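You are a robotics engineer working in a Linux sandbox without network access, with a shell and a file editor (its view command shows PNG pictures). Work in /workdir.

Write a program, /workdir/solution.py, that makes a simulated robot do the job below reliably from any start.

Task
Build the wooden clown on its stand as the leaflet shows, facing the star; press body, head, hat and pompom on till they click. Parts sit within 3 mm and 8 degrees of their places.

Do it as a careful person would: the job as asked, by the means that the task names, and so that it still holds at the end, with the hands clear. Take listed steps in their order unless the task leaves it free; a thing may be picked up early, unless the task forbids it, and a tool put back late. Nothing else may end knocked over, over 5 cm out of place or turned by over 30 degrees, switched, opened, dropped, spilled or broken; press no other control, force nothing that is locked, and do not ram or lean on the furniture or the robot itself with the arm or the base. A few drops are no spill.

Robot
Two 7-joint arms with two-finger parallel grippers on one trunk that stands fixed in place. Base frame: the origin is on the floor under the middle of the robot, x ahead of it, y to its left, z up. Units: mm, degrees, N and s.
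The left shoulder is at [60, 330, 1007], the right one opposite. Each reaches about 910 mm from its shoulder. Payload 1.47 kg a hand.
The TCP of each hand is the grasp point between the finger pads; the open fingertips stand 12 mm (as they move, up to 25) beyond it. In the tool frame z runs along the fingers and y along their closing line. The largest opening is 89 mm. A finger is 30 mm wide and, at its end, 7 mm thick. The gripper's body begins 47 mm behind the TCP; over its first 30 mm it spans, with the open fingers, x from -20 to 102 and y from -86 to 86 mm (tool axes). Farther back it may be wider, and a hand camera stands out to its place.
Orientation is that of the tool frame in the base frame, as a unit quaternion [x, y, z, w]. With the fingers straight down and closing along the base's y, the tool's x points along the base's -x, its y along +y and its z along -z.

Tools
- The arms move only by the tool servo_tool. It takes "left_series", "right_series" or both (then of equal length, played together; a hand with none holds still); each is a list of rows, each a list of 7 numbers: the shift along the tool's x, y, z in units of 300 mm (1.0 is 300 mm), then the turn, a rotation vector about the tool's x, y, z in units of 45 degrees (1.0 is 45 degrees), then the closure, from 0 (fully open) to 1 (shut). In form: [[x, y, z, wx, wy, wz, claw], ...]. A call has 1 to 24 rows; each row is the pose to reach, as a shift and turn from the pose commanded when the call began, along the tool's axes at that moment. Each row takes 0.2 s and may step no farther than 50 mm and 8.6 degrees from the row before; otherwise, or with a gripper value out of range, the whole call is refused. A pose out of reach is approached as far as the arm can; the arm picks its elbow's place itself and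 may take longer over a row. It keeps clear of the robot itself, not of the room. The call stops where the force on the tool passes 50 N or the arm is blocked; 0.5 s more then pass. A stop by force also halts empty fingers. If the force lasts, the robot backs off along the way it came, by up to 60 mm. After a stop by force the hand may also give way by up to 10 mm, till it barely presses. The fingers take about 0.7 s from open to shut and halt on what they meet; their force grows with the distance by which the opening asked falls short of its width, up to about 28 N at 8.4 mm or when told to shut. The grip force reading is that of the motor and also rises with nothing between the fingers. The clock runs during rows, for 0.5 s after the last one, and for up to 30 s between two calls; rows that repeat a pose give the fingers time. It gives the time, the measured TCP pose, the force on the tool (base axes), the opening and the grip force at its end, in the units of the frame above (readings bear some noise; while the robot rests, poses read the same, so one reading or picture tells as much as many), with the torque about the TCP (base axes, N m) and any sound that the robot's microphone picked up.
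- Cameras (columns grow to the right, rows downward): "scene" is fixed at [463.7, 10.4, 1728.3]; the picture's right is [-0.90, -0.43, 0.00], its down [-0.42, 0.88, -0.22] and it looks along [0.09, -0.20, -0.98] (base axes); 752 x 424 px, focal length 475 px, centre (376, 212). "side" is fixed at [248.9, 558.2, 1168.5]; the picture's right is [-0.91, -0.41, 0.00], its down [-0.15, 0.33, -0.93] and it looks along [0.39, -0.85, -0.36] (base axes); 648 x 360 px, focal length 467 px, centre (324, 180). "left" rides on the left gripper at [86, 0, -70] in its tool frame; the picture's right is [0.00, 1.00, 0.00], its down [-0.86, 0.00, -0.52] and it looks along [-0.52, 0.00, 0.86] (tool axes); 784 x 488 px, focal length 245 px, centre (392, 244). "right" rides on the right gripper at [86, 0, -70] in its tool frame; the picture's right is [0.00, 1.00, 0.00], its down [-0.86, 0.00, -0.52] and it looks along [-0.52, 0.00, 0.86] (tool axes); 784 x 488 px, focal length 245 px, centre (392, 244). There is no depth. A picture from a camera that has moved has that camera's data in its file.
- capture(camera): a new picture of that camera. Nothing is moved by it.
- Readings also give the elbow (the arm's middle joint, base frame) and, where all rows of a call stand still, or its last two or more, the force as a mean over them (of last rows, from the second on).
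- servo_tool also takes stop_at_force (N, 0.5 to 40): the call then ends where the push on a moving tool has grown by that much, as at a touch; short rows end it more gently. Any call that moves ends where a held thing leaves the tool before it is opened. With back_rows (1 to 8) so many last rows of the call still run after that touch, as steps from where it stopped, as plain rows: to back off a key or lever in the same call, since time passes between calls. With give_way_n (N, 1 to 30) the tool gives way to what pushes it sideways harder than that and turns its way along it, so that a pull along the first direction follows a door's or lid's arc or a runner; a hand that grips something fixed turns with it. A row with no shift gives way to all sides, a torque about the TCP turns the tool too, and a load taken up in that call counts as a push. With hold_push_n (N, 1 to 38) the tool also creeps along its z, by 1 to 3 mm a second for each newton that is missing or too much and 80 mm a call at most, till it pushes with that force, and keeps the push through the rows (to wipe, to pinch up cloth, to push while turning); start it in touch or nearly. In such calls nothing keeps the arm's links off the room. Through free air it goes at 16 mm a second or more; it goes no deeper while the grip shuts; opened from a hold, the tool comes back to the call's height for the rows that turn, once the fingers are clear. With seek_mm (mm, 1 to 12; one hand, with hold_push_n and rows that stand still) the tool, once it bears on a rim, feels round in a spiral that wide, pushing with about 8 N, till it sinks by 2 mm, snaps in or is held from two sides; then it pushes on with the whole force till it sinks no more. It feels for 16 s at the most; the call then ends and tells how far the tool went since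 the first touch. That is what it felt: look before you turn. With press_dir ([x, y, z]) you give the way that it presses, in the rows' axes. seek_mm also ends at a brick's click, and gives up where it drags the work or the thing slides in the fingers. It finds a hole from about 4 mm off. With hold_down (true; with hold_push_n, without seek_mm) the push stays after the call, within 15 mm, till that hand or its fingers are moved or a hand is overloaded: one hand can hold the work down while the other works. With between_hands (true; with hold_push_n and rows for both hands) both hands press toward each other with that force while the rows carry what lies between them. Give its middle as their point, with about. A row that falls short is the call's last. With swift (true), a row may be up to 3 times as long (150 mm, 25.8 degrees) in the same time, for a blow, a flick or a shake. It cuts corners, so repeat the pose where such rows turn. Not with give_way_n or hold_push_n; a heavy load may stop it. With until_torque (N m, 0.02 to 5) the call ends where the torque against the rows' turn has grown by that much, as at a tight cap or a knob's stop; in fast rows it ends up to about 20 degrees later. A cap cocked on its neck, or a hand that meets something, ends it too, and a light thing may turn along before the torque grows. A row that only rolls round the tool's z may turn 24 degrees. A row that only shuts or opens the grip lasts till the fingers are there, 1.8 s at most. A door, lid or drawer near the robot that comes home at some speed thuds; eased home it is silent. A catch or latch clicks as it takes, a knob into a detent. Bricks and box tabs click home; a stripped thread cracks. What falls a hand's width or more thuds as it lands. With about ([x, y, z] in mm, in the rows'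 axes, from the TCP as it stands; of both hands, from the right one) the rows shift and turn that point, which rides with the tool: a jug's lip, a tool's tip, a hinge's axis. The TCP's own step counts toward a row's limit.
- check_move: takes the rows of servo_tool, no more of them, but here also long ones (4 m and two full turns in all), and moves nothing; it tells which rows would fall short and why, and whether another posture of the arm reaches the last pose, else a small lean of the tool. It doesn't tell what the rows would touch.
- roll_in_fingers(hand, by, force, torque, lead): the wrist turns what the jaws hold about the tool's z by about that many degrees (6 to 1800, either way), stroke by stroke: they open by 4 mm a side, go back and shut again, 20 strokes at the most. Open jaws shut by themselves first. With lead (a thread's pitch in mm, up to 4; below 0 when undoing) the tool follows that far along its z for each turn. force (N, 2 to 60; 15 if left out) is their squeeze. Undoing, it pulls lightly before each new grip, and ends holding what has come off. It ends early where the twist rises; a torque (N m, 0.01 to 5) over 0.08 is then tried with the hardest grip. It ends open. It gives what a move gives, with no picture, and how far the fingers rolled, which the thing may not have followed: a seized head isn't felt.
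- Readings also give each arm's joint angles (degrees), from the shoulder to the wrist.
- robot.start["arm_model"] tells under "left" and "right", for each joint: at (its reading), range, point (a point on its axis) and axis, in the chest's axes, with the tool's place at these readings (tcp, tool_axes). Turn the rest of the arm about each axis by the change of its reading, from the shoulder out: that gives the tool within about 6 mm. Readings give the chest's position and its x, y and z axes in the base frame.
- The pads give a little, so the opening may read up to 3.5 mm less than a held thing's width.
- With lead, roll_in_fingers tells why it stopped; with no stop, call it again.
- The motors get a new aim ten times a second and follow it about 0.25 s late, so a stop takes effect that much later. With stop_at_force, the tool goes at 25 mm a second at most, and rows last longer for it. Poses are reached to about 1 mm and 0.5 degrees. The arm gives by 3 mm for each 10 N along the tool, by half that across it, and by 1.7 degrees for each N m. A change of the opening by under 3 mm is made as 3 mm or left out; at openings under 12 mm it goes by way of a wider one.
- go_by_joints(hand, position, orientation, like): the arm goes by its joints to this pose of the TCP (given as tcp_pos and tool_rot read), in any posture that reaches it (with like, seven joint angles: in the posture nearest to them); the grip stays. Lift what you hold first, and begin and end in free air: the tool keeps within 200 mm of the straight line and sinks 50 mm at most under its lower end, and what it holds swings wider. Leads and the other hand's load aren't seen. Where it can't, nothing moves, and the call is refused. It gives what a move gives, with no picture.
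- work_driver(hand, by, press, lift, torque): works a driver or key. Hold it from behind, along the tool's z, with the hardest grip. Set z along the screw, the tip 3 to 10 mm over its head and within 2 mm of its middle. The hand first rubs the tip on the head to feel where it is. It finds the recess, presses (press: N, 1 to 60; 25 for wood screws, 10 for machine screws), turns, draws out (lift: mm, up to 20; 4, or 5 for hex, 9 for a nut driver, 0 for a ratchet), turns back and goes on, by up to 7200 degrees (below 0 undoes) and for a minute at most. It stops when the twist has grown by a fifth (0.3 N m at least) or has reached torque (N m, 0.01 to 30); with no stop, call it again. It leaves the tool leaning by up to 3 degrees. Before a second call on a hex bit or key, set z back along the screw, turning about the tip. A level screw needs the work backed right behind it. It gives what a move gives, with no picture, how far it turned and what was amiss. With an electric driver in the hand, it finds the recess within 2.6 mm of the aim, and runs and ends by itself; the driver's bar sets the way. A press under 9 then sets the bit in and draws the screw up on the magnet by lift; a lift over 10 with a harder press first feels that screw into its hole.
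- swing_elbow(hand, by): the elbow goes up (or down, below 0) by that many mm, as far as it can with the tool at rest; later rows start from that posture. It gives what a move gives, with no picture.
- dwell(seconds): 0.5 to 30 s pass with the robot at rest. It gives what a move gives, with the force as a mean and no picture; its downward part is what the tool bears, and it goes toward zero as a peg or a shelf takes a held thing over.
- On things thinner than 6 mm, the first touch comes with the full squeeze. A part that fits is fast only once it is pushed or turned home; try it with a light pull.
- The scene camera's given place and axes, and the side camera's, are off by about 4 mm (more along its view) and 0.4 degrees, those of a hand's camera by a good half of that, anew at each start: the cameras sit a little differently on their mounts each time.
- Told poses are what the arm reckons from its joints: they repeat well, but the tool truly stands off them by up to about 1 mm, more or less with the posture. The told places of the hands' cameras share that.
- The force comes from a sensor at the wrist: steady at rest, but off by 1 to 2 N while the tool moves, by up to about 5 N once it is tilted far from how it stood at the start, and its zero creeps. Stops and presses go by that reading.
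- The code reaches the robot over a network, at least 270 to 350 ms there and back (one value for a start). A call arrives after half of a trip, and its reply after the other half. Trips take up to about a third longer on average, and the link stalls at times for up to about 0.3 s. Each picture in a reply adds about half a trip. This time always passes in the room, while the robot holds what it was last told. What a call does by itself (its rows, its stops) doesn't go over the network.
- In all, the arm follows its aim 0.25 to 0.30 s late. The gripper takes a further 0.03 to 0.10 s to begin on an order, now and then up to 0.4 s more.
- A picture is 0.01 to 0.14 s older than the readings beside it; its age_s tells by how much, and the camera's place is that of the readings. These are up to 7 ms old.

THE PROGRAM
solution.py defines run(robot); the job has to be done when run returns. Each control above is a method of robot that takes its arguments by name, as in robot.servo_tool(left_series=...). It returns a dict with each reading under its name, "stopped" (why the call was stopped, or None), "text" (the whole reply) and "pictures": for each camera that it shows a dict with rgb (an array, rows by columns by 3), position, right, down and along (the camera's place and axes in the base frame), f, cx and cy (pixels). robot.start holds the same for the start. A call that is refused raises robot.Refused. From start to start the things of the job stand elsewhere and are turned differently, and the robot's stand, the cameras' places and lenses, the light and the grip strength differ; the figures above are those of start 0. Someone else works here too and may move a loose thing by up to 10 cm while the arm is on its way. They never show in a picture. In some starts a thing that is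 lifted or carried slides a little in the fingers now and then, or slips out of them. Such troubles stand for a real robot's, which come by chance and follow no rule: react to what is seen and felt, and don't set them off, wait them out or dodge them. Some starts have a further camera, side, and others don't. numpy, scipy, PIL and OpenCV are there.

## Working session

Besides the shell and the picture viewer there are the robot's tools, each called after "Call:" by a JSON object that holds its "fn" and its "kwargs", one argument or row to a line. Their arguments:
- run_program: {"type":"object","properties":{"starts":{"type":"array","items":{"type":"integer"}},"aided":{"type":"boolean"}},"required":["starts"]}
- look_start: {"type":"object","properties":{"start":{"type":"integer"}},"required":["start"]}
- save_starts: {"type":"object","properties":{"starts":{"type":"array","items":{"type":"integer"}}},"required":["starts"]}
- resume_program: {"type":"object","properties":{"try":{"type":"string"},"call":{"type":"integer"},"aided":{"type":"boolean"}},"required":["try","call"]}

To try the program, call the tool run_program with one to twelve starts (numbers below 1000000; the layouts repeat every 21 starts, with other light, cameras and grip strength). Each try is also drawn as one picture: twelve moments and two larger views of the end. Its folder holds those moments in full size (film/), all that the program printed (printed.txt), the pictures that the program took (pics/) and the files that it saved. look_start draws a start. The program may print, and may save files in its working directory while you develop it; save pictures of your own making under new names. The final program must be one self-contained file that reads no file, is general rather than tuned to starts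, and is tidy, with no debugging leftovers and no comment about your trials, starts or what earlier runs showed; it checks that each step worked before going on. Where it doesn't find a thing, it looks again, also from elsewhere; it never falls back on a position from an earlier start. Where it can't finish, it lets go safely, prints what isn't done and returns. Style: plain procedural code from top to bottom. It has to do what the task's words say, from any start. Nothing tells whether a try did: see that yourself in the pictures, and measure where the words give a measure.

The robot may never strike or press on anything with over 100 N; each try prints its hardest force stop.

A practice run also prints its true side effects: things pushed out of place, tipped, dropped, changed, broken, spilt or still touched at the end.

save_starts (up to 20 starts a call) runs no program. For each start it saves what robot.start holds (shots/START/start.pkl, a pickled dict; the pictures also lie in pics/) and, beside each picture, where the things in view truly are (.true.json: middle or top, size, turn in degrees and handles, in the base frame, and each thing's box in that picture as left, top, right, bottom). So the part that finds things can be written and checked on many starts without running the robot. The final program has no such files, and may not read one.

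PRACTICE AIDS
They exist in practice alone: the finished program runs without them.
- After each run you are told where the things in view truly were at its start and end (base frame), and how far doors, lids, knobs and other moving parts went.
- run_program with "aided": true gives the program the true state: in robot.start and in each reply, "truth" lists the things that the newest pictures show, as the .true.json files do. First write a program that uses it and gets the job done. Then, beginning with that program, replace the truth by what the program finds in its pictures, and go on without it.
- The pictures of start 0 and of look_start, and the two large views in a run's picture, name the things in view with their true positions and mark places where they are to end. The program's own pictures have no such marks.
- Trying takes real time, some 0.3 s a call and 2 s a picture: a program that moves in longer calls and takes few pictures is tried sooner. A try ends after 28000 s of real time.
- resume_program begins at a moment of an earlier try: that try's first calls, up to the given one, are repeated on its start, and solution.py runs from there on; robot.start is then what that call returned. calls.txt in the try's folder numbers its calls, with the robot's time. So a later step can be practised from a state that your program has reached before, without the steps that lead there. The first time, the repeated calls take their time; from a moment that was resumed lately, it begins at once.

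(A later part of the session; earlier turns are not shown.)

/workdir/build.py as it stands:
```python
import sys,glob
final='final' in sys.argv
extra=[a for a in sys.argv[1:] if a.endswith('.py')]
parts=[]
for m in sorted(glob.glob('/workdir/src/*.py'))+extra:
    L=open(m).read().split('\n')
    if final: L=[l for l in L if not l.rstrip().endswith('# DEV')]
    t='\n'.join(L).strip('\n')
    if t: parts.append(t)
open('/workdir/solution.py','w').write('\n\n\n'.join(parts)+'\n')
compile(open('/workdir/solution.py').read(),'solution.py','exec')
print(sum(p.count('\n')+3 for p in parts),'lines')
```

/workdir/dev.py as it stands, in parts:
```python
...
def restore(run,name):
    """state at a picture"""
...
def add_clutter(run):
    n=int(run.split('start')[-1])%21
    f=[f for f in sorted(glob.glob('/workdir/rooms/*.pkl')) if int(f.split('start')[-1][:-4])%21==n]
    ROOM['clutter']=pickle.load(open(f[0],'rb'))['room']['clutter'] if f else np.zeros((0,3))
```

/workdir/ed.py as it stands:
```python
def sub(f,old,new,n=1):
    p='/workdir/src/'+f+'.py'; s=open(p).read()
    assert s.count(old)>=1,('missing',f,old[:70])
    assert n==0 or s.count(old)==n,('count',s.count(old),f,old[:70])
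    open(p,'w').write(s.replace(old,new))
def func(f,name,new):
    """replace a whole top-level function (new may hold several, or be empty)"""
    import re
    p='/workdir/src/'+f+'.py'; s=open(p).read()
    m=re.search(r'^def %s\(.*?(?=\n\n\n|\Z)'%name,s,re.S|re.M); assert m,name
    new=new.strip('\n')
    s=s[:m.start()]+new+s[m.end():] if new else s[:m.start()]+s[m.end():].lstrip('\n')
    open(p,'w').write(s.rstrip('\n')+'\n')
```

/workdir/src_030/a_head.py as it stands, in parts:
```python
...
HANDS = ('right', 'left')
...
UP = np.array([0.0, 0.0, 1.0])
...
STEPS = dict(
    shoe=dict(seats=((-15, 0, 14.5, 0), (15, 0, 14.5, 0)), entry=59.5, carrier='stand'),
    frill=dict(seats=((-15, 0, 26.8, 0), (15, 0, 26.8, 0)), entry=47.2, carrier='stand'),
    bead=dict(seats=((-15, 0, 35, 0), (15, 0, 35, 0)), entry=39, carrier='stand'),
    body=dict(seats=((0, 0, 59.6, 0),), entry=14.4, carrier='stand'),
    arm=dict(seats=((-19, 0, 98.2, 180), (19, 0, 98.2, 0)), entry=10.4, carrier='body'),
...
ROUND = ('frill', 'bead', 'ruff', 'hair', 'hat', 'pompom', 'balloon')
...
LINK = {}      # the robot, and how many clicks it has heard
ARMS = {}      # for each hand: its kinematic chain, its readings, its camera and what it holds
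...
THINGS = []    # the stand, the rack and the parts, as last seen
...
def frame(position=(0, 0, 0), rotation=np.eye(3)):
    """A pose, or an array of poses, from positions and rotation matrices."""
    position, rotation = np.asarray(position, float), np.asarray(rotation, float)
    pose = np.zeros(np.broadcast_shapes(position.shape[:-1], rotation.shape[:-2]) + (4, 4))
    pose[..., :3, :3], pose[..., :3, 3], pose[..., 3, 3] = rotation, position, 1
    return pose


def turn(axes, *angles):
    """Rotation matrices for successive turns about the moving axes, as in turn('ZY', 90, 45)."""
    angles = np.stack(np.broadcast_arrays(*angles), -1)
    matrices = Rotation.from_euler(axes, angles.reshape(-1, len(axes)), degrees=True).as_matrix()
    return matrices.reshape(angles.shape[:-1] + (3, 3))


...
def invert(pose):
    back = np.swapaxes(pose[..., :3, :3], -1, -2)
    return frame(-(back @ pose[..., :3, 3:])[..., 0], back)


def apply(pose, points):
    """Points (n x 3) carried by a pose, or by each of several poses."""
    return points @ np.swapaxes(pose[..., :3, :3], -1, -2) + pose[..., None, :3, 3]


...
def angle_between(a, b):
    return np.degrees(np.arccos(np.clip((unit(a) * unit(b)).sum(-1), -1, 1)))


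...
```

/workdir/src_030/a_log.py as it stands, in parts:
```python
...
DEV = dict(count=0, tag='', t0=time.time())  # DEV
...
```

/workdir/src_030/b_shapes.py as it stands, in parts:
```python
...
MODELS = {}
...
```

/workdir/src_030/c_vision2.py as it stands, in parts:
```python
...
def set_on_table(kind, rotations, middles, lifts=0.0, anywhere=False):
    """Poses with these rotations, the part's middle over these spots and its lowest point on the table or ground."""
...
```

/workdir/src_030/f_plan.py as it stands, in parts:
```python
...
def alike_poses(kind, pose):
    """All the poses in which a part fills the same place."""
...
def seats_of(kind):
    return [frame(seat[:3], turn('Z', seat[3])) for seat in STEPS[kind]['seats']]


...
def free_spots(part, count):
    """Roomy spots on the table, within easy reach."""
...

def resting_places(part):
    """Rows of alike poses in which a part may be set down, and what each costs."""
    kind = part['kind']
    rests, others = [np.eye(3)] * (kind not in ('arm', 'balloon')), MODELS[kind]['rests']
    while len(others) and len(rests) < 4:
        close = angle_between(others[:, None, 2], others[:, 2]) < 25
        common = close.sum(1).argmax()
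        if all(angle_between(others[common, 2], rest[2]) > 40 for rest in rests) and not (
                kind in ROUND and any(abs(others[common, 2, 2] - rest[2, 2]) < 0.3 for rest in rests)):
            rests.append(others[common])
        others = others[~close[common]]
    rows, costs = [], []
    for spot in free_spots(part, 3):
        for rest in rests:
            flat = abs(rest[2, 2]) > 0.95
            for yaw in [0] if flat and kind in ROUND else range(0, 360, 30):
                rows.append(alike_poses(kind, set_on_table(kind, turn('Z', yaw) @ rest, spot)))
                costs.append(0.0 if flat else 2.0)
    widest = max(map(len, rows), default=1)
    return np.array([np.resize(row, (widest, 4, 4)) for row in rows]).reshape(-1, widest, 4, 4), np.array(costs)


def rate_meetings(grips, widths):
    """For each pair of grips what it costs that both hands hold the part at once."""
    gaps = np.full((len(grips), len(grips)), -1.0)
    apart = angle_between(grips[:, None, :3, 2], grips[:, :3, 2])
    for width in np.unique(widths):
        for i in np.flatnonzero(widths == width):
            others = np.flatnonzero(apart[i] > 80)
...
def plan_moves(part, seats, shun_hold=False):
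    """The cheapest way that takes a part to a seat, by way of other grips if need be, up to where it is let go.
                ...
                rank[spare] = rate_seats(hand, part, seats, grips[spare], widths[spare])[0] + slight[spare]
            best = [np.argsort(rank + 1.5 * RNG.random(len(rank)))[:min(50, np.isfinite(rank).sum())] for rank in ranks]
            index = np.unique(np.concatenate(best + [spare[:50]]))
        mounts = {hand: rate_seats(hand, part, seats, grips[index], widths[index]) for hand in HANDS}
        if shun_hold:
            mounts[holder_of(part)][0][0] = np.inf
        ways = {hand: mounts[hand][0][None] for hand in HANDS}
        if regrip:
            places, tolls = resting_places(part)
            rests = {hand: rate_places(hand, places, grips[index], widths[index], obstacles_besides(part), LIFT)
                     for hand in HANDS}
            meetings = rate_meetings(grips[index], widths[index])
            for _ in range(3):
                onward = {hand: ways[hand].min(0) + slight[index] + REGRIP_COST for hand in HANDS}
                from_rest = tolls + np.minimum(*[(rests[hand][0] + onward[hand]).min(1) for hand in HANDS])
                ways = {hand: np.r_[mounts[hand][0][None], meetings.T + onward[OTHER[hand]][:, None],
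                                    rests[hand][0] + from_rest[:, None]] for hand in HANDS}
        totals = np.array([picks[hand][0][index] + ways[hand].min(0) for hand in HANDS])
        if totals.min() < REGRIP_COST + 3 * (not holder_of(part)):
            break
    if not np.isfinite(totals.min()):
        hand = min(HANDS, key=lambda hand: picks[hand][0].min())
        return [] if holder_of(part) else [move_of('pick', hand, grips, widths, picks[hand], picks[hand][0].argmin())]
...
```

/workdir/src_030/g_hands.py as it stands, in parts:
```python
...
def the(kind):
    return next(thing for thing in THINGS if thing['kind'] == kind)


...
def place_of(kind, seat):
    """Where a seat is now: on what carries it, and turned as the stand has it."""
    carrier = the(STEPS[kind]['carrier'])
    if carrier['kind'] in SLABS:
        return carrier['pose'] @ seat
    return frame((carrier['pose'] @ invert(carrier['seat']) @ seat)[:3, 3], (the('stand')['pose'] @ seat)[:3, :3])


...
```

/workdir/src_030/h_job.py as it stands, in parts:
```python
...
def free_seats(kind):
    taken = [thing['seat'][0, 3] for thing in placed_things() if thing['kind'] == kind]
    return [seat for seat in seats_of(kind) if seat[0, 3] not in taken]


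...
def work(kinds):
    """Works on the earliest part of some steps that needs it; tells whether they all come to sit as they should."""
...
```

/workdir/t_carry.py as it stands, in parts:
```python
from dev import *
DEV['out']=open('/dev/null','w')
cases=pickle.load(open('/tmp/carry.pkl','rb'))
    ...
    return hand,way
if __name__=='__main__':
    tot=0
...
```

```bash
cd /workdir && sed -n 1,90p src/b_shapes3.py && cat src/b_shapes.py | sed -n 1,20p && sed -n 1,44p src/b_shapes2.py && grep -n "def set_on_table" -A14 src/*.py
```

```text
def surface(pieces, spacing):
    """Points over the outside of some pieces, with their normals and the index of their piece."""
    rng = np.random.default_rng(0)
    found = []
    for index, piece in enumerate(pieces):
        faces = piece['faces']
        areas = length(np.cross(faces[:, 1] - faces[:, 0], faces[:, 2] - faces[:, 0])) / 2
        count = int(np.ceil(areas.sum() / spacing ** 2))
        face = np.searchsorted(np.cumsum(areas), (np.arange(count) + 0.5) / count * areas.sum())
        points = (rng.dirichlet([1, 1, 1], count)[:, :, None] * faces[face]).sum(1)
        normals = piece['normals'][face]
        outside = distance_to(pieces[:index] + pieces[index + 1:], points + 0.1 * normals) > 0
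        found.append((points[outside], normals[outside], np.full(outside.sum(), index)))
    return [np.concatenate(column) for column in zip(*found)]


def distance_to(pieces, points):
    """How far points (... x 3) are from the nearest piece, at least; below zero inside."""
    nearest = np.full(points.shape[:-1], np.inf, np.float32)
    flat = points.reshape(-1, 3).T.astype(np.float32)
    for piece in pieces:
        planes = piece['planes'].astype(np.float32)
        nearest = np.minimum(nearest, (planes[:, :3] @ flat + planes[:, 3:]).max(0).reshape(nearest.shape))
    return nearest


def thin_out(points, spacing):
    """The indices of one point in each cell of a grid."""
    cells = np.floor(points / spacing).astype(np.int64) @ [1, 1 << 20, 1 << 40]
    return np.unique(cells, return_index=True)[1]


def resting_turns(hull, centre):
    """Orientations in which a body with this hull and centre of mass comes to rest on a table."""
    rng = np.random.default_rng(0)
    downs = unit(rng.normal(size=(200, 3)))
    for spread in np.geomspace(0.1, 0.005, 30):
        tries = unit(downs[:, None] + spread * rng.normal(size=(1, 12, 3)) * (np.arange(12) > 0)[:, None])
        downs = tries[np.arange(len(downs)), (tries @ (hull - centre).T).max(2).argmin(1)]
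    return swing_between(downs, -UP)


def build_models():
    for kind, pieces in part_pieces().items():
        points, normals, owner = surface(pieces, 0.8)
        core = [piece for piece in pieces if piece['colours'] and piece['rough'] < 0.5]
        core += [lathe((WHITE,), CORES[kind])] if kind in CORES else []
        corners, skin = np.concatenate([piece['corners'] for piece in core]), surface(core, 0.8)[0]
        middle, hull = skin.mean(0), corners[ConvexHull(corners).vertices]
        probes, weights = [], []
        for index, piece in enumerate(pieces):
            own = np.random.default_rng(0).permutation(np.flatnonzero(owner == index))
            if len(own):
                chosen = own[thin_out(points[own] / (len(own) ** 0.33 * 0.8) + 0.5 * normals[own], 1)]
                probes += list(chosen)
                weights += [len(own) ** 0.6 / len(chosen)] * len(chosen)
        MODELS[kind] = dict(pieces=pieces, middle=middle, radius=length(corners - middle).max(), hull=hull,
                            core=core, points=skin[thin_out(skin, 2.2)], rests=resting_turns(hull, middle),
                            probes=points[probes], normals=normals[probes], weights=np.array(weights) / sum(weights),
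                            colours=np.array([(*pieces[i]['colours'], DARK)[0] for i in owner[probes]]))
        if kind in SPINS:
            marks = np.flatnonzero([SPINS[kind][0] in pieces[i]['colours'] for i in owner])
            marks = np.random.default_rng(0).permutation(marks)[:60]
            MODELS[kind].update(marks=points[marks], facings=normals[marks])
        MODELS[kind]['box'] = (corners.min(0) + corners.max(0)) / 2  # DEV


def fingertip(opening):
    """How far the fingertips stand beyond the TCP; they swing forward as they shut."""
    return np.sqrt(55 ** 2 - (np.asarray(opening) / 2 - 9) ** 2) - 30.04


def hand_pieces(opening):
    """The gripper in the tool frame: the pads first, then the rest of the fingers, body and camera."""
    opening = round(float(opening) * 2) / 2
    if ('hand', opening) not in MODELS:
        y, z = opening / 2, fingertip(opening)
        finger = [((-15.2, 15.2, y, y + 6.8, z), (-15.5, 15.5, y, y + 7.2, z - 38)),
                  ((-10, 10, y + 6, y + 13.5, z - 11), (-11, 11, y + 2, y + 17, z - 40)),
                  ((-13, 13, y + 1, y + 18, z - 38), (-13, 13, y + 6, y + 34, z - 62)),
                  ((-8, 8, y + 18, y + 42, z - 56), (-8, 8, 30, y + 36, -100)),
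                  ((-13, 13, y + 4, y + 18, z - 48), (-13, 13, 12, 28, -76))]
        pieces = [solid((DARK,), block(HOLE, *ends)['corners'] * [1, side, 1]) for ends in finger for side in (1, -1)]
        MODELS['hand', opening] = pieces + [
            block((WHITE,), (-19, 19, -42, 42, -47), (-38, 38, -52, 52, -110)),
            block((WHITE,), (-38, 38, -52, 52, -110), (-42, 42, -42, 42, -160)),
            block((DARK,), (-55, -25, -16, 16, -78), (-55, -25, -16, 16, -125)),
            block((DARK,), (72, 104, -16, 16, -62), (76, 116, -16, 16, -100)),
            block((DARK,), (76, 100, -7, 7, -88), (30, 52, -7, 7, -140))]
    return MODELS['hand', opening]
# ---------------------------------------------------------------- shapes

TABLE, WHITE, DARK, RED, BLUE, YELLOW, WOOD, GREEN = range(8)
HOLE = ()
MODELS = {}
RACK_HOLES = (82, 10, -75)       # along the rack; the balloon comes in the first
# What is firm in the pleated and the fuzzy parts, as (radius, height) rings.
CORES = dict(frill=[(12.9, 0), (12.9, 8)], ruff=[(26.5, 0), (26.5, 8)], hair=[(22, 0), (22, 8)],
             pompom=[(4.8, 0), (8.5, 5.3), (8.4, 8), (6.7, 13), (2.5, 15.8)])
SPINS = dict(arm=(WOOD, frame(8 * UP, turn('Y', 90))),      # nearly round parts: the colour of the marks that show
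             head=(RED, frame()))                           # how they are turned, and a frame with z along their axis


def solid(colours, corners, weight=1.0, rough=0.25):
    """A convex piece of a model.  Its outline, true to about rough mm, counts in a fit with some weight."""
    corners = np.asarray(corners, float)
    hull = ConvexHull(corners)
    middle = (corners.min(0) + corners.max(0)) / 2
    return dict(colours=colours, corners=corners, weight=weight, rough=rough, faces=corners[hull.simplices],
                normals=hull.equations[:, :3], planes=np.unique(hull.equations.round(5), axis=0),
def part_pieces():
    """Every part has its origin where it is seated, z up and its front towards -y."""
    return dict(
        stand=[block((DARK,), (-55.7, 55.7, -41.7, 41.7, 0), (-55.7, 55.7, -41.7, 41.7, 13.8), 0.5),
               peg(3, 13.8, 73.1, (-15, 0, 0)), peg(3, 13.8, 73.1, (15, 0, 0)),
               lathe((YELLOW,), [(5.5, 13.8), (5.5, 14.1)], (0, -32.7, 0), rough=1.2),
               hole(2.7, (41.9, 28.1, 13.8), 0.5)],
        rack=[block((WOOD,), (-95, 95, -21.8, 21.8, 0), (-95, 95, -21.8, 21.8, 16))]
        + [hole(3.1, (x, 0, 16)) for x in RACK_HOLES[1:]],
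        shoe=[lathe((RED,), [(9.8, 0), (10.3, 3), (10.4, 9), (9.2, 12.3)]),
              lathe((RED,), [(9.2, 0), (11.1, 2.4), (11.7, 5.1), (11.1, 7.8), (9.1, 10.3), (6.2, 12.1), (2.5, 13.1)],
                    (0, -18.8, 0)),
              lathe((RED,), [(3, -2.9), (6.4, -1.8), (9.2, 0)], (0, -18.8, 0), rough=0.5),
              block((RED,), (-9.3, 9.3, -19, 0, 0.9), (-9.3, 9.3, -19, 0, 8.1)),
              hole(3.5, (0, 0, 12.3)), hole(3.5, (0, 0, 0))],
        frill=[lathe((WHITE, BLUE), [(4, 0), (13.2, 1.3), (13.2, 6.7), (4, 8)], rough=1.0),
               hole(3.2, (0, 0, 8), 4.0), hole(3.2, (0, 0, 0), 4.0)],
        bead=bands([(8.9, 0), (11.1, 3.2), (12.3, 6.8), (12.8, 10.1), (12.8, 13.7), (12.3, 17),
                    (11.1, 20.6), (8.9, 23.8)], range(8)) + [hole(3.6, (0, 0, z)) for z in (0, 23.8)],
        body=[lathe((BLUE,), [(23.4, 0), (27.7, 3), (29.1, 10), (29.3, 18), (28.5, 29), (25.8, 39), (24.6, 39.9)],
                    depth=0.64, boxy=2.6),
              lathe((BLUE,), [(8.4, 39.9), (8.4, 52.8)]), peg(4, 52.8, 74.9)]
        + [ball((YELLOW,), 3.6, (0, y, z), rough=0.7) for y, z in ((-19.5, 11), (-19, 22), (-17.5, 33))]
        + [hole(3.4, (x, 0, 0)) for x in (-15, 15)] + [hole(3.1, (x, 0, 39.9)) for x in (-19, 19)],
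        arm=[ball((YELLOW,), 7.8, (0, 0, 8)),
             lathe((YELLOW,), [(5.3, 5), (6.4, 12), (7.2, 20), (5.9, 30.1)], (0, 0, 8), 'x'),
             lathe((WHITE,), [(6.7, 30.1), (6.7, 32.8)], (0, 0, 8), 'x', rough=0.45),
             ball((WHITE,), 5.4, (39, 0, 8), 1.3, axis='x'), ball((WHITE,), 2.1, (37.1, 0, 14.5)),
             peg(3, 1, -9.1)],
        ruff=[lathe((WHITE, BLUE), [(4, 0), (26.5, 1.2), (26.5, 6.8), (4, 8)], rough=1.0),
              hole(4.3, (0, 0, 8), 4.0), hole(4.3, (0, 0, 0), 4.0)],
        head=[lathe((WHITE,), [(12.3, 0), (16.1, 3), (19.9, 7.5), (22.4, 13), (23.3, 18), (23.3, 22), (22.5, 26),
                               (20.5, 31), (16.9, 36), (11.8, 39.9)]),
              ball((RED,), 4.4, (0, -24.4, 16.8), weight=2.0), peg(2.9, 39.9, 58.7), hole(4.5, (0, 0, 0)),
              cheek(-49.6), cheek(49.6)],
        hair=[lathe((RED,), [(23.1, 0), (26.3, 2), (26.7, 5), (26.1, 7.5), (4, 7.9)], rough=1.2),
              hole(3.4, (0, 0, 8), 5.0), hole(3.4, (0, 0, 0), 5.0)],
        hat=bands([(14.5, 0), (14.6, 3), (14.5, 7.6), (12.2, 12.4), (10.2, 16.7), (7.8, 21.4), (5.6, 25.9)],
                  (0, 2, 3, 4, 5, 6)) + [peg(2.5, 25.9, 32.3), hole(3.1, (0, 0, 0))],
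        pompom=[lathe((WHITE, DARK), [(4.9, 0), (6.9, 2), (7.9, 4)], rough=0.3), hole(2.5, (0, 0, 0)),
                lathe((WHITE, DARK), [(7.9, 4), (9.2, 7.5), (8.5, 12), (6.2, 15), (2, 17.2)], rough=0.6)],
        balloon=[lathe((GREEN,), [(3, 82), (7.4, 86.6), (11.5, 93.6), (13.4, 100.6), (12.4, 107.6), (8.6, 113),
                                  (3, 115.4)]),
                 peg(2.4, 82, 0)])
src/c_vision2.py:50:def set_on_table(kind, rotations, middles, lifts=0.0, anywhere=False):
src/c_vision2.py-51-    """Poses with these rotations, the part's middle over these spots and its lowest point on the table or ground."""
src/c_vision2.py-52-    model = MODELS[kind]
src/c_vision2.py-53-    poses = frame(middles - rotations @ model['middle'], rotations)
src/c_vision2.py-54-    hull = apply(poses, model['hull'])
src/c_vision2.py-55-    poses[..., 2, 3] += lifts + ((ground(hull) if anywhere else ROOM['top']) - hull[..., 2]).max(-1)
src/c_vision2.py-56-    return poses
src/c_vision2.py-57-
src/c_vision2.py-58-
src/c_vision2.py-59-def view_past(picture, things, anywhere):
src/c_vision2.py-60-    """A picture without some known things; in a search anywhere, the bare plate and rack count as table."""
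src/c_vision2.py-61-    bodies, index = list(picture['hands']), picture['index']
src/c_vision2.py-62-    for thing in things:
src/c_vision2.py-63-        pieces = MODELS[thing['kind']]['pieces']
src/c_vision2.py-64-        if anywhere and thing['kind'] in SLABS:
```

```bash
cd /workdir && cat > t_rest.py <<'EOF'
"""audit: can every part be taken from every rest to its seat?"""
from dev import *
import dev
DEV['out']=open('/dev/null','w')
def distinct(kind):
    rests=[]; others=MODELS[kind]['rests']
    while len(others):
        close=angle_between(others[:,None,2],others[:,2])<15 if kind not in ROUND else np.abs(others[:,None,2,2]-others[:,2,2])<0.15
        c=close.sum(1).argmax(); rests.append((others[c],close[c].sum())); others=others[~close[c]]
    return rests
def scene(kind,yaw,sxy):
    restore('030_start132','p228'); add_clutter('030_start132'); LINK['time']=0
    kinds=list(STEPS); stand=dict(kind='stand',pose=frame((*sxy,740),turn('Z',yaw))); rack=the('rack')
    THINGS[:]=[stand,rack]+[dict(kind=k,pose=stand['pose']@s,seat=s,fault=None) for k in kinds[:kinds.index(kind)] for s in seats_of(k)]
    for h in HANDS: ARMS[h]['load']=None
if __name__=='__main__':
  rng=np.random.default_rng(int(os.environ.get('SEED',0)))
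  for kind in sys.argv[1:]:
    for rest,n in distinct(kind)[:8]:
        if n<3: continue
        out=[]
        for trial in range(int(os.environ.get('N',2))):
            scene(kind,rng.uniform(0,360),(rng.uniform(660,740),rng.uniform(-150,0)))
            spot=np.array([rng.uniform(560,760),rng.uniform(-380,-280),0])
            part=dict(kind=kind,pose=set_on_table(kind,turn('Z',rng.uniform(0,360))@rest,spot)); THINGS.append(part)
            t=time.process_time()
            moves=plan_moves(part,[place_of(kind,s) for s in free_seats(kind)])
            out.append('+'.join(m['action'] for m in moves)+'(%.0fs)'%(time.process_time()-t)+(' !!!' if len(moves)<2 else ''))
        print(kind,'up in part frame',rest[2].round(2),'n',n,out,flush=True)
EOF
(timeout 570 ./py t_rest.py shoe frill bead ruff hair hat pompom balloon > /tmp/o1.txt 2>&1 &) ; timeout 570 ./py t_rest.py body head arm; sleep 1; cat /tmp/o1.txt
```

```text
body up in part frame [ 0.03 -1.   -0.05] n 84 ['pick+mount(0s)', 'pick+mount(0s)']
body up in part frame [ 0.02  1.   -0.05] n 78 ['pick+pass+mount(4s)', 'pick+mount(0s)']
body up in part frame [0. 0. 1.] n 24 ['pick+mount(0s)', 'pick+mount(0s)']
body up in part frame [ 0.96  0.08 -0.26] n 7 ['pick+pass+mount(6s)', 'pick+pass+mount(5s)']
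head up in part frame [ 0.65  0.53 -0.55] n 24 ['pick+pass+mount(10s)', 'pick+pass+mount(12s)']
head up in part frame [-0.  0.  1.] n 17 ['pick+mount(1s)', 'pick+mount(1s)']
head up in part frame [-0.53  0.65 -0.55] n 16 ['pick+pass+mount(6s)', 'pick+pass+mount(5s)']
head up in part frame [-0.4  -0.74 -0.55] n 15 ['pick+pass+mount(8s)', 'pick+pass+mount(8s)']
head up in part frame [ 0.24 -0.8  -0.55] n 15 ['pick+pass+mount(9s)', 'pick+pass+mount(8s)']
head up in part frame [ 0.8  -0.24 -0.55] n 15 ['pick+pass+mount(12s)', 'pick+pass+mount(7s)']
head up in part frame [ 0.24  0.8  -0.55] n 14 ['pick+pass+mount(7s)', 'pick+pass+mount(8s)']
head up in part frame [-0.8  -0.24 -0.55] n 13 ['pick+pass+mount(7s)', 'pick+mount(4s)']
arm up in part frame [-0.03 -0.99  0.1 ] n 52 ['pick+pass+mount(3s)', 'pick+mount(0s)']
arm up in part frame [-0.03  0.99  0.11] n 42 ['pick+mount(0s)', 'pick+mount(0s)']
arm up in part frame [-0.03 -0.9  -0.43] n 23 ['pick+pass+mount(2s)', 'pick+pass+mount(2s)']
arm up in part frame [-0.02  0.61 -0.79] n 22 ['pick+pass+mount(3s)', 'pick+pass+mount(3s)']
arm up in part frame [-0.15  0.81  0.57] n 12 ['pick+mount(0s)', 'pick+mount(0s)']
arm up in part frame [-0.02  0.97 -0.24] n 10 ['pick+pass+mount(3s)', 'pick+pass+mount(2s)']
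arm up in part frame [ 0.02 -0.2  -0.98] n 10 ['pick+pass+mount(3s)', 'pick+pass+mount(3s)']
arm up in part frame [-0.2  -0.71  0.68] n 8 ['pick+mount(1s)', 'pick+mount(0s)']
shoe up in part frame [ 0.17  0.02 -0.98] n 66 ['pick+pass+mount(5s)', 'pick+pass+mount(6s)']
shoe up in part frame [0.17 0.01 0.98] n 65 ['pick+mount(0s)', 'pick+mount(0s)']
shoe up in part frame [ 0.97 -0.02 -0.23] n 22 ['pick+pass+mount(5s)', 'pick+pass+mount(5s)']
shoe up in part frame [-1.   -0.07  0.02] n 17 ['pick+pass+mount(4s)', 'pick+pass+mount(5s)']
shoe up in part frame [ 0.71  0.08 -0.7 ] n 10 ['pick+pass+mount(4s)', 'pick+pass+mount(4s)']
shoe up in part frame [0.57 0.02 0.82] n 6 ['pick+mount(0s)', 'pick+mount(0s)']
shoe up in part frame [-0.12  0.   -0.99] n 3 ['pick+pass+mount(3s)', 'pick+pass+mount(5s)']
shoe up in part frame [-0.94 -0.01 -0.34] n 3 ['pick+pass+set down(3s)', 'pick+pass+set down(3s)']
frill up in part frame [-0.  0. -1.] n 70 ['pick+mount(1s)', 'pick+mount(1s)']
frill up in part frame [-0.  0.  1.] n 70 ['pick+mount(1s)', 'pick+mount(2s)']
frill up in part frame [ 0.88  0.47 -0.  ] n 60 ['pick+mount(3s)', 'pick+mount(2s)']
bead up in part frame [0.1 1.  0. ] n 160 ['pick+mount(2s)', 'pick+mount(2s)']
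bead up in part frame [-0. -0.  1.] n 24 ['pick+mount(1s)', 'pick+mount(1s)']
bead up in part frame [-0.  0. -1.] n 16 ['pick+mount(1s)', 'pick+mount(1s)']
ruff up in part frame [-0.  0.  1.] n 91 ['pick+mount(1s)', 'pick+mount(1s)']
ruff up in part frame [-0.  0. -1.] n 87 ['pick+mount(1s)', 'pick+mount(1s)']
ruff up in part frame [ 0.88  0.47 -0.  ] n 22 ['pick+mount(3s)', 'pick+mount(3s)']
hair up in part frame [-0.  0.  1.] n 85 ['pick+mount(1s)', 'pick+mount(1s)']
hair up in part frame [-0.  0. -1.] n 81 ['pick+mount(1s)', 'pick+mount(1s)']
hair up in part frame [0.88 0.47 0.  ] n 34 ['pick+mount(5s)', 'pick+mount(4s)']
hat up in part frame [ 0.27  0.86 -0.43] n 155 ['pick(16s) !!!', 'pick(13s) !!!']
hat up in part frame [-0.  0.  1.] n 45 ['pick+mount(1s)', 'pick+mount(0s)']
pompom up in part frame [-0.09  0.94 -0.32] n 64 ['pick+mount(1s)', 'pick+mount(0s)']
pompom up in part frame [-0.79 -0.42  0.45] n 38 ['pick+mount(1s)', 'pick+mount(1s)']
```

```bash
cd /workdir && sleep 45; tail -8 /tmp/o1.txt
```

```text
hat up in part frame [-0.  0.  1.] n 45 ['pick+mount(1s)', 'pick+mount(0s)']
pompom up in part frame [-0.09  0.94 -0.32] n 64 ['pick+mount(1s)', 'pick+mount(0s)']
pompom up in part frame [-0.79 -0.42  0.45] n 38 ['pick+mount(1s)', 'pick+mount(1s)']
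pompom up in part frame [-0.05  0.55 -0.83] n 32 ['pick+set down(22s)', 'pick+set down(19s)']
pompom up in part frame [-0. -0.  1.] n 24 ['pick+mount(1s)', 'pick+mount(0s)']
pompom up in part frame [-0.63 -0.33  0.71] n 23 ['pick+mount(1s)', 'pick+mount(1s)']
pompom up in part frame [ 0.88  0.47 -0.04] n 17 ['pick+mount(1s)', 'pick+mount(1s)']
balloon up in part frame [0.38 0.92 0.11] n 200 ['pick+pass+pass+mount(11s)', 'pick+mount(1s)']
```

```bash
cd /workdir && cat > /tmp/e.py <<'EOF'
import sys; sys.path.insert(0,'/workdir')
from ed import *
func('f_plan','resting_places','''
def resting_places(part):
    """Rows of alike poses in which a part may be set down, what each costs, and the row in which it comes to rest.

    The hat may also be let go leaning on its brim, from where it drops upright.
    """
    kind = part['kind']
    rests, others = [np.eye(3)] * (kind not in ('arm', 'balloon')), MODELS[kind]['rests']
    while len(others) and len(rests) < 4:
        close = angle_between(others[:, None, 2], others[:, 2]) < 25
        common = close.sum(1).argmax()
        if all(angle_between(others[common, 2], rest[2]) > 40 for rest in rests) and not (
                kind in ROUND and any(abs(others[common, 2, 2] - rest[2, 2]) < 0.3 for rest in rests)):
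            rests.append(others[common])
        others = others[~close[common]]
    rows, costs, ends = [], [], []
    for spot in free_spots(part, 3):
        upright = len(rows)
        for rest, lean in [(rest, 0) for rest in rests] + [(turn('X', lean), lean) for lean in (25, 35) * (kind == 'hat')]:
            flat = abs(rest[2, 2]) > 0.95
            for yaw in [0] if flat and kind in ROUND else range(0, 360, 30):
                ends.append(upright if lean else len(rows))
                rows.append(alike_poses(kind, set_on_table(kind, turn('Z', yaw) @ rest, spot, 5 * (lean > 0))))
                costs.append(0.0 if flat else 2.0 + lean / 5)
    widest = max(map(len, rows), default=1)
    rows = np.array([np.resize(row, (widest, 4, 4)) for row in rows]).reshape(-1, widest, 4, 4)
    return rows, np.array(costs), np.array(ends, int)
''')
sub('f_plan',"places, tolls = resting_places(part)","places, tolls, ends = resting_places(part)")
sub('f_plan',"from_rest = tolls + np.minimum(*[(rests[hand][0] + onward[hand]).min(1) for hand in HANDS])","from_rest = tolls + np.minimum(*[(rests[hand][0] + onward[hand]).min(1) for hand in HANDS])[ends]")
sub('f_plan',"""        for rest, lean in [(rest, 0) for rest in rests] + [(turn('X', lean), lean) for lean in (25, 35) * (kind == 'hat')]:
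""","""        for rest, lean in [(rest, 0) for rest in rests] + [(turn('X', lean), lean) for lean in leans]:
""")
sub('f_plan',"    rows, costs, ends = [], [], []\n    for spot in free_spots(part, 3):","    rows, costs, ends, leans = [], [], [], (25, 35) * (kind == 'hat')\n    for spot in free_spots(part, 3):")
EOF
./py /tmp/e.py
cat > /tmp/s.py <<'EOF'
import sys; sys.path.insert(0,'/workdir')
from t_rest import *
rng=np.random.default_rng(0); kind='hat'; rest=distinct(kind)[0][0]
DEV['out']=sys.stdout
for trial in range(8):
    scene(kind,rng.uniform(0,360),(rng.uniform(660,740),rng.uniform(-150,0)))
    spot=np.array([rng.uniform(540,800),rng.uniform(-400,-250),0])
    part=dict(kind=kind,pose=set_on_table(kind,turn('Z',rng.uniform(0,360))@rest,spot)); THINGS.append(part)
    t=time.process_time()
    moves=plan_moves(part,[place_of(kind,s) for s in free_seats(kind)])
    for m in moves:
        tool=m['place']@m['grip']
        print('  ',m['action'],m['hand'],'part tilt %.0f'%angle_between(m['place'][:3,2],UP),'tool tilt %.0f'%angle_between(tool[:3,2],-UP),'pitch %.0f'%angle_between(m['grip'][:3,2],-UP),'pinch',apply(invert(m['grip']),np.array([[0,0,6.5]]))[0].round(1),m['place'][:3,3].round())
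    print('cpu %.0f'%(time.process_time()-t))
EOF
timeout 570 ./py /tmp/s.py
```

```text
[0|88] plan hat right total 19.3 first 2.0 grips 192 109
   pick right part tilt 115 tool tilt 25 pitch 90 pinch [ 0.   0.  19.5] [ 551. -272.  756.]
   set down right part tilt 25 tool tilt 65 pitch 90 pinch [ 0.   0.  19.5] [635.  -6. 751.]
cpu 87
[0|170] plan hat right total 21.0 first 3.7 grips 192 104
   pick right part tilt 115 tool tilt 25 pitch 90 pinch [ 0.   0.  19.5] [ 786. -269.  756.]
   set down right part tilt 25 tool tilt 65 pitch 90 pinch [ 0.   0.  19.5] [579. -96. 751.]
cpu 82
[0|255] plan hat right total 19.3 first 2.0 grips 192 113
   pick right part tilt 115 tool tilt 25 pitch 90 pinch [ 0.   0.  19.5] [ 585. -279.  756.]
   set down right part tilt 25 tool tilt 65 pitch 90 pinch [ 0.   0.  19.5] [ 565. -100.  751.]
cpu 85
[0|334] plan hat right total 19.3 first 2.0 grips 192 112
   pick right part tilt 115 tool tilt 25 pitch 90 pinch [ 0.   0.  19.5] [ 578. -307.  756.]
   set down right part tilt 25 tool tilt 65 pitch 90 pinch [ 0.   0.  19.5] [579. -72. 751.]
cpu 79
[0|390] plan hat right total 19.3 first 2.0 grips 192 104
   pick right part tilt 115 tool tilt 25 pitch 90 pinch [ 0.   0.  19.5] [ 800. -304.  756.]
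   set down right part tilt 25 tool tilt 65 pitch 90 pinch [ 0.   0.  19.5] [ 601. -100.  751.]
cpu 55
[0|479] plan hat right total 29.4 first 0.9 grips 192 103
   pick right part tilt 115 tool tilt 20 pitch 135 pinch [ 0.   0.  19.5] [ 719. -322.  756.]
   set down right part tilt 115 tool tilt 20 pitch 135 pinch [ 0.   0.  19.5] [579. -83. 756.]
cpu 89
[0|544] plan hat right total 19.5 first 2.2 grips 192 101
```

```bash
cd /workdir && cat mkexp.py; ls *.py | tr '\n' ' '; cat e5.py | head -30; sed -i 's/range(8)/range(1)/' /tmp/s.py; /usr/bin/time -v ./py /tmp/s.py 2>&1 | egrep "Maximum res|cpu"
```

```text
"""mkexp.py body.py run:pic ... : builds solution.py = src + embedded states + body (which defines experiment())"""
import sys,pickle,base64,zlib,subprocess
states=[]
for a in sys.argv[2:]:
    run,p=a.split(':'); s=pickle.load(open(f'/workdir/runs/{run}/p{int(p):03d}.pkl','rb'))
    def plain(x):
        import numpy as np
        if isinstance(x,np.ndarray): return ('nd',x.tolist())
        if isinstance(x,dict): return {k:plain(v) for k,v in x.items()}
        if isinstance(x,(list,tuple)): return [plain(v) for v in x]
        if isinstance(x,np.generic): return x.item()
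        return x
    st=pickle.load(open('/workdir/shots/%d/start.pkl'%(int(run.split('start')[1])%21%20),'rb'))
    s['start']={k:v for k,v in st.items() if k in('arm_model','chest position')}
    states.append(plain(s))
blob=base64.b64encode(zlib.compress(pickle.dumps(states,2))).decode()
open('/tmp/exp_tail.py','w').write('''
import base64, zlib
def unplain(x):
    if isinstance(x, tuple): return np.array(x[1])
    if isinstance(x, dict): return {k: unplain(v) for k, v in x.items()}
    if isinstance(x, list): return [unplain(v) for v in x]
    return x
STATES = unplain(pickle.loads(zlib.decompress(base64.b64decode(%r))))
def run(robot):
    LINK['robot'] = robot
    build_models(); build_colour_table()
    now = robot.dwell(seconds=0.5)
    s = min(STATES, key=lambda s: abs(s['time'] - now['time']))
    load_arms(dict(now, **{'arm_model': robot.start.get('arm_model') or s['start']['arm_model'], 'chest position': now.get('chest position', s['start']['chest position'])}))
    ROOM.update(s['room'], clutter=np.zeros((0, 3))); THINGS[:] = s['things']
    for h in HANDS:
        ARMS[h].update({k: v for k, v in s['arms'][h].items() if v is not None and k in ('mount', 'table', 'grip')})
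        ARMS[h].update(parked=inverse(h, PARKING[h])[0][0], load=None if s['loads'][h] is None else THINGS[s['loads'][h]], width=ARMS[h]['opening'], since=0, settled=ARMS[h].get('grip'))
        ARMS[h]['claw'] = 1.0 if ARMS[h]['load'] else 1 - ARMS[h]['opening'] / FULL_OPENING
        ARMS[h]['claw'] = float(np.clip(ARMS[h]['claw'], 0, 1))
    experiment()
'''%blob+open(sys.argv[1]).read())
subprocess.run(['./py','build.py','/tmp/exp_tail.py'])
ba_dev.py bal.py bench.py build.py calfit.py carry.py crop.py crops.py dev.py drops.py e.py e1.py e2.py e3.py e4.py e5.py ed.py feet.py gaps.py geo.py groups.py hard.py kin.py lean.py lib0.py lib1.py mkexp.py mkroom.py mont.py pom.py pom2.py pom3.py raw.py seats.py shapefit.py show_truth.py slips.py solution.py t1.py t_carry.py t_meet.py t_meet2.py t_rest.py t_route.py t_sw.py tp.py unused.py v.py when.py x1.py x2.py x_collect.py x_survey.py def tipz(w): return 12+np.sqrt(55**2-(35.465-(88.9-w)/2)**2)-42.04
def find(robot,t0):
    r=robot.capture(camera='right')
    us=[u for u in r['truth'] if u['name']==t0['name'] and np.linalg.norm(np.array(u['centre'][:2])-t0['centre'][:2])<110]
    return min(us,key=lambda u:np.linalg.norm(np.array(u['centre'][:2])-t0['centre'][:2])) if us else t0
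def run(robot):
    setup(robot); load_arms(robot.start)
    goto('left',[450,300,1050],aim(0,30)); goto('right',[520,-300,1000],aim(0,45))
    k=0
    for p,az,t,roll in (([650,-150,950],0,45,0),([650,-350,950],0,45,0),([650,-250,950],30,20,0),([650,-250,950],0,10,90),([650,-250,950],0,10,-90),([700,-250,950],0,10,160),([600,-100,900],20,75,0)):
        goto('right',p,aim(az,t,roll),verbose=False); snap('right',f'calR{k}');k+=1
    R=aim(15,45); p=np.array([700,-145,900.]); goto('right',p,R)
    for d in ([0,0,0],[.5,0,0],[0,.5,0],[0,0,-.5],[-1,0,0],[0,-1,0],[0,0,-5],[0,0,-5],[0,0,-10],[.3,0,0],[0,.3,0],[0,0,-20],[0,0,10]):
        p=p+d; print(d,end=' '); move('right',p,R,step=5); print('   hold',end=' '); move('right',p,R,hold=2)
    for j,(p,az,t) in enumerate((([680,-150,850],15,45),([600,-150,830],5,85),([630,-215,830],40,80),([620,-80,870],-15,70),([640,-10,900],25,70))):
        goto('right',np.array(p)+[0,0,70],aim(az,t)); move('right',p,aim(az,t)); snap('right',f'stand{j}'); move('right',np.array(p)+[0,0,70],aim(az,t))
    goto('right',[520,-300,1000],aim(0,45))
    for p,az,t,roll in (([650,150,980],0,45,0),([650,-50,980],-30,45,0),([650,50,980],-30,20,0),([650,50,980],0,10,90),([650,50,980],0,10,-90),([600,0,940],-20,75,0)):
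        goto('left',p,aim(az,t,roll),verbose=False); snap('left',f'calL{k}');k+=1
    P=np.array([620,-60,1020.])
    RL=aim(-70,75); pl=P-100*aim(-70,90)[:,2]-RL@np.array([85.6,0,-70.4]); back=pl+[-80,220,40]
    goto('left',back,RL)
    T=truth(robot)
    for i in (14,7,1,9,15,11,8,12):
        t=T[i]; nm=t['name'].split()[-1]
        for rep in range(3):
            c=np.array(t['centre'],float)
            az=np.degrees(np.arctan2(c[1]+330,c[0]-60)); tilt=45; w=t['size'][0]; zc=741.5
            if nm=='shoe': az=(t['yaw']+90+90)%180-90
            if nm=='body': az=(t['yaw']+90+90)%180-90; zc=748; c[:2]+=np.array([-np.sin(np.radians(t['yaw'])),np.cos(np.radians(t['yaw']))])*14; tilt=20
```

```bash
cd /workdir && cat >> /tmp/s.py <<'EOF'
import resource; print('peak MB',resource.getrusage(resource.RUSAGE_SELF).ru_maxrss/1024)
EOF
./py /tmp/s.py | tail -2; grep -n "capture" runs/030_start132/calls.txt | sed -n '225,229p'; head -3 runs/030_start132/calls.txt
```

```text
cpu 87
peak MB 566.09765625
945:945 1704.4 s capture
950:950 1716.9 s capture
954:954 1724.5 s capture
959:959 1755.4 s capture
965:965 1765.3 s capture
1 2.9 s go_by_joints
2 5.2 s go_by_joints
3 6.6 s dwell
```

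```bash
cd /workdir && cat > /tmp/body.py <<'EOF'
def experiment():
    print(work(list(STEPS)[:-2]))
EOF
./py mkexp.py /tmp/body.py 030_start132:227
```

```text
3029 lines
```

Call:
{"fn": "resume_program", "kwargs": {
  "try": "030_start132",
  "call": 954,
  "aided": true
}}

```text
start 132: the program ran to its end; ended at 1958 s after 119 calls; force stops 0; side effects: none; picture: runs/031_start132/film.png
truly, at the start (base frame, mm): doll stand middle [726.0, -87.0, 777.0], turned -112.0 degrees; clown shoe middle [730.0, 54.0, 747.0], turned -53.0 degrees; ankle frill middle [539.0, 210.0, 744.0], turned -160.0 degrees; striped leg bead middle [622.0, 188.0, 752.0], turned 95.0 degrees; clown arm middle [551.0, 17.0, 751.0], turned -8.0 degrees; clown shoe middle [792.0, 56.0, 747.0], turned -134.0 degrees; ankle frill middle [599.0, -30.0, 744.0], turned -104.0 degrees; striped leg bead middle [769.0, -213.0, 752.0], turned -173.0 degrees; clown arm middle [566.0, -17.0, 752.0], turned 114.0 degrees; neck ruff middle [584.0, -174.0, 744.0], turned -121.0 degrees; yarn hair ring middle [620.0, -385.0, 744.0], turned -45.0 degrees; wooden balloon middle [725.0, 117.0, 801.0], turned -90.0 degrees; clown body middle [717.0, -344.0, 759.0], turned 173.0 degrees; clown head middle [555.0, -270.0, 756.0], turned 72.0 degrees; clown hat middle [657.0, -219.0, 756.0], turned 1.0 degrees; pompom middle [674.0, 47.0, 748.0], turned -152.0 degrees
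truly, at the end (base frame, mm): doll stand middle [724.0, -89.0, 777.0], turned -112.0 degrees; clown shoe middle [720.0, -71.0, 760.0], turned -113.0 degrees; ankle frill middle [719.0, -103.0, 771.0], turned 140.0 degrees; striped leg bead middle [730.0, -75.0, 787.0], turned 103.0 degrees; clown arm middle [710.0, -124.0, 840.0], turned -112.0 degrees; clown shoe middle [709.0, -99.0, 760.0], turned -111.0 degrees; ankle frill middle [730.0, -75.0, 771.0], turned -129.0 degrees; striped leg bead middle [718.0, -103.0, 787.0], turned 156.0 degrees; clown arm middle [739.0, -55.0, 840.0], turned 65.0 degrees; neck ruff middle [597.0, -298.0, 744.0], turned -109.0 degrees; yarn hair ring middle [724.0, -90.0, 905.0], turned 44.0 degrees; wooden balloon middle [725.0, 117.0, 801.0], turned -90.0 degrees; clown body middle [724.0, -89.0, 837.0], turned -112.0 degrees; clown head middle [721.0, -88.0, 891.0], turned -113.0 degrees; clown hat middle [724.0, -90.0, 926.0], turned -154.0 degrees; pompom middle [674.0, 47.0, 748.0], turned -152.0 degrees
the hat is not where it was
True
```

```bash
cd /workdir && grep -v "\] hop\|route\|candidate\|watch" runs/031_start132/log.txt | cut -c1-230 | head -70
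```

```text
[1740|3] picture p001 right 
[1748|3] picture p002 right 
[1748|3] inspected hat score -0.24 <err [-3.6 43.   2.1] tilt 120/116 yaw 0>
[1754|4] picture p003 right 
[1760|4] picture p004 right 
[1766|4] picture p005 right 
[1766|8] found again hat [ 651.5 -262.1  753.3] score 1.62 <err [ 0.2 -0.6  1.5] tilt 117/116 yaw 0>
[1777|9] picture p006 right 
[1784|9] picture p007 right 
[1784|10] inspected hat score 1.55 <err [ 0.1 -0.5  1.6] tilt 117/116 yaw 0>
[1784|105] plan hat right total 19.8 first 1.4 grips 192 109
[1784|105] == hat pick right tilt 72 width 29.0
[1825|105] glide right [ 639.4 -207.5  786.8] err [0. 0. 0.] F [-2.   2.2  0.8] w 50.7 
[1825|105] picture p008 right hat pick
[1825|105] still there? hat support 0.88 of 151 moved [0.2 0.1 0. ] [-0.1 -0.   0.6] <err [ 0.3 -0.4  1.6] tilt 117/116 yaw 0>
[1827|105] glide right [ 641.3 -216.8  782.3] err [-0.5  1.2 -0.2] F [-2.3  2.2  0.8] w 50.7 
[1829|105] glide right [ 649.3 -249.8  772.1] err [ 0.7 -1.2 -0.1] F [-2.   2.1  0.5] w 50.7 
[1830|105] glide right [ 648.9 -249.2  773.2] err [-0.4  0.6  0.1] F [-2.1  1.9  0.6] w 50.7 
[1832|105] glide right [ 649.  -249.2  773.3] err [0.1 0.  0.1] F [-2.2  2.   0.6] w 29.3 
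[1832|105] gripped hat opening 29.3 of 29.0
[1834|105] glide right [ 649.2 -249.3  808.6] err [ 0.2 -0.1  0.3] F [-2.   1.9  0.5] w 29.3 
[1834|105] picture p009 right hat pick
[1834|105]   rival score 1.44 support 0.91 against 1.44 0.92 <err [ 0.1 -0.1  2.2] tilt 118/116 yaw 0>
[1834|105]   rival score 1.43 support 0.91 against 1.44 0.92 <err [0.1 0.1 2.4] tilt 117/116 yaw 0>
[1834|105] hold hat 1 support 0.92 of 191 score 1.44 shift [ 0.2  0.  -0.4] turn [ 0.2 -0.1 -0.2] <err [ 0.1 -0.1  1.9] tilt 117/116 yaw 0>   
[1834|105] == hat set down right tilt 20 width 29.0
[1836|105] glide right [ 633.9 -251.4  809.2] err [0.6 0.  0.5] F [-1.8  2.2  0.8] w 29.3 
[1847|107] picture p010 right hat set down
[1847|107]   rival score 1.41 support 0.90 against 1.41 0.91 <err [-0.1  0.8  0.3] tilt 26/24 yaw 0>
[1847|107]   rival score 1.41 support 0.91 against 1.41 0.91 <err [-0.1  0.6  0.4] tilt 25/24 yaw 0>
[1847|107] hold hat 1 support 0.91 of 189 score 1.41 shift [ 0.   0.  -0.2] turn [ 0.1 -0.1 -0. ] <err [-0.1  0.5  0.4] tilt 25/24 yaw 0>   
[1849|107] glide right [590.3 -71.6 787. ] err [-0.5  0.1 -0.4] F [-1.2  0.9 -0.3] w 29.3 
[1851|107] glide right [591.2 -72.2 770.9] err [ 0.4 -0.5 -0.5] F [-1.2  0.9 -0.2] w 29.3 
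[1853|107] glide right [591.2 -72.1 771.2] err [0.  0.1 0.3] F [-1.2  0.9 -0.1] w 37.2 
[1854|107] glide right [591.  -56.1 813.5] err [-0.   0.6  0. ] F [-1.3  0.8 -0.6] w 37.2 
[1854|107] picture p011 right hat set down
[1854|107] still there? hat support 0.16 of 154 moved [-2.4  4.5 -0.1] [-0.1 -0.  -0.8] <err [-4.4 -3.2  9.7] tilt 25/0 yaw 0>
[1854|107] SETBACK the hat is not where it was
[1860|107] picture p012 right hat set down
[1865|108] picture p013 right hat set down
[1870|108] picture p014 right hat set down
[1870|111]   settle hat tilt 0 support 0.80 score 1.37 -> ['1 0.80 1.34']
[1870|111] found again hat [593.  -87.3 749.9] score 1.35 <err [ 0.  -0.3  0.2] tilt 0/0 yaw 0>
[1878|111] picture p015 right hat set down
[1885|112] picture p016 right hat set down
[1885|113]   settle hat tilt 0 support 0.94 score 1.71 -> ['1 0.94 1.74']
[1885|113]   settle hat tilt 0 support 0.95 score 1.68 -> ['1 0.94 1.71']
[1885|113]   settle hat tilt 0 support 0.94 score 1.71 -> ['1 0.94 1.73']
[1885|114]   settle hat tilt 0 support 0.94 score 1.72 -> ['1 0.94 1.73']
[1885|114]   settle hat tilt 0 support 0.94 score 1.73 -> ['1 0.94 1.71']
[1885|114] inspected hat score 1.71 <err [-0.1 -0.2  0.2] tilt 0/0 yaw 0>
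[1885|115] plan hat right total 3.3 first 1.1 grips 192 20
[1885|115] == hat pick right tilt 45 width 29.0
[1897|115] glide right [589.7 -48.8 801.1] err [0. 0. 0.] F [-1.6  1.2  0. ] w 51.1 
[1897|116] picture p017 right hat pick
[1897|116] still there? hat support 0.66 of 242 moved [0. 0. 0.] [-0.  -0.   0.1] <err [-0.  -0.2  0.2] tilt 0/0 yaw 0>
[1899|116] glide right [590.3 -56.1 791.9] err [-0.1  0.8 -0.9] F [-1.4  1.2  0. ] w 51.1 
[1901|116] glide right [592.2 -80.2 769.5] err [-0.2 -0.1  0. ] F [-1.7  1.5  0. ] w 51.1 
[1903|116] glide right [592.2 -80.4 769.7] err [ 0.  -0.2  0.2] F [-1.7  1.3  0. ] w 28.3 
[1903|116] gripped hat opening 28.3 of 29.0
[1905|116] glide right [592.3 -80.  805.4] err [0.1 0.4 0.7] F [-1.6  1.2 -0.2] w 28.3 
[1905|116] picture p018 right hat pick
[1905|116]   rival score 0.90 support 0.74 against 0.91 0.74 <err [0.3 0.  1.2] tilt 0/0 yaw 0>
[1905|116]   rival score 0.89 support 0.74 against 0.91 0.74 <err [0.3 0.  1.5] tilt 0/0 yaw 0>
[1905|116] hold hat 1 support 0.74 of 297 score 0.91 shift [ 0.9 -0.  -0.8] turn [0.  0.1 0. ] <err [0.3 0.  0.8] tilt 0/0 yaw 0>   
[1905|116] == hat mount right tilt 45 width 29.0
[1916|116] glide right [718.6 -93.2 965.3] err [ 0.1 -0.   0.2] F [0.3 0.5 1.7] w 28.3 
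[1916|116] picture p019 right hat mount
[1916|116] still there? stand support 0.64 of 32 moved [ 0.5 -0.2  0. ] [0.  0.  0.6] <err [ 0.5 -0.4  0.2] tilt 0/0 yaw -0>
[1924|117] picture p020 left hat mount
```

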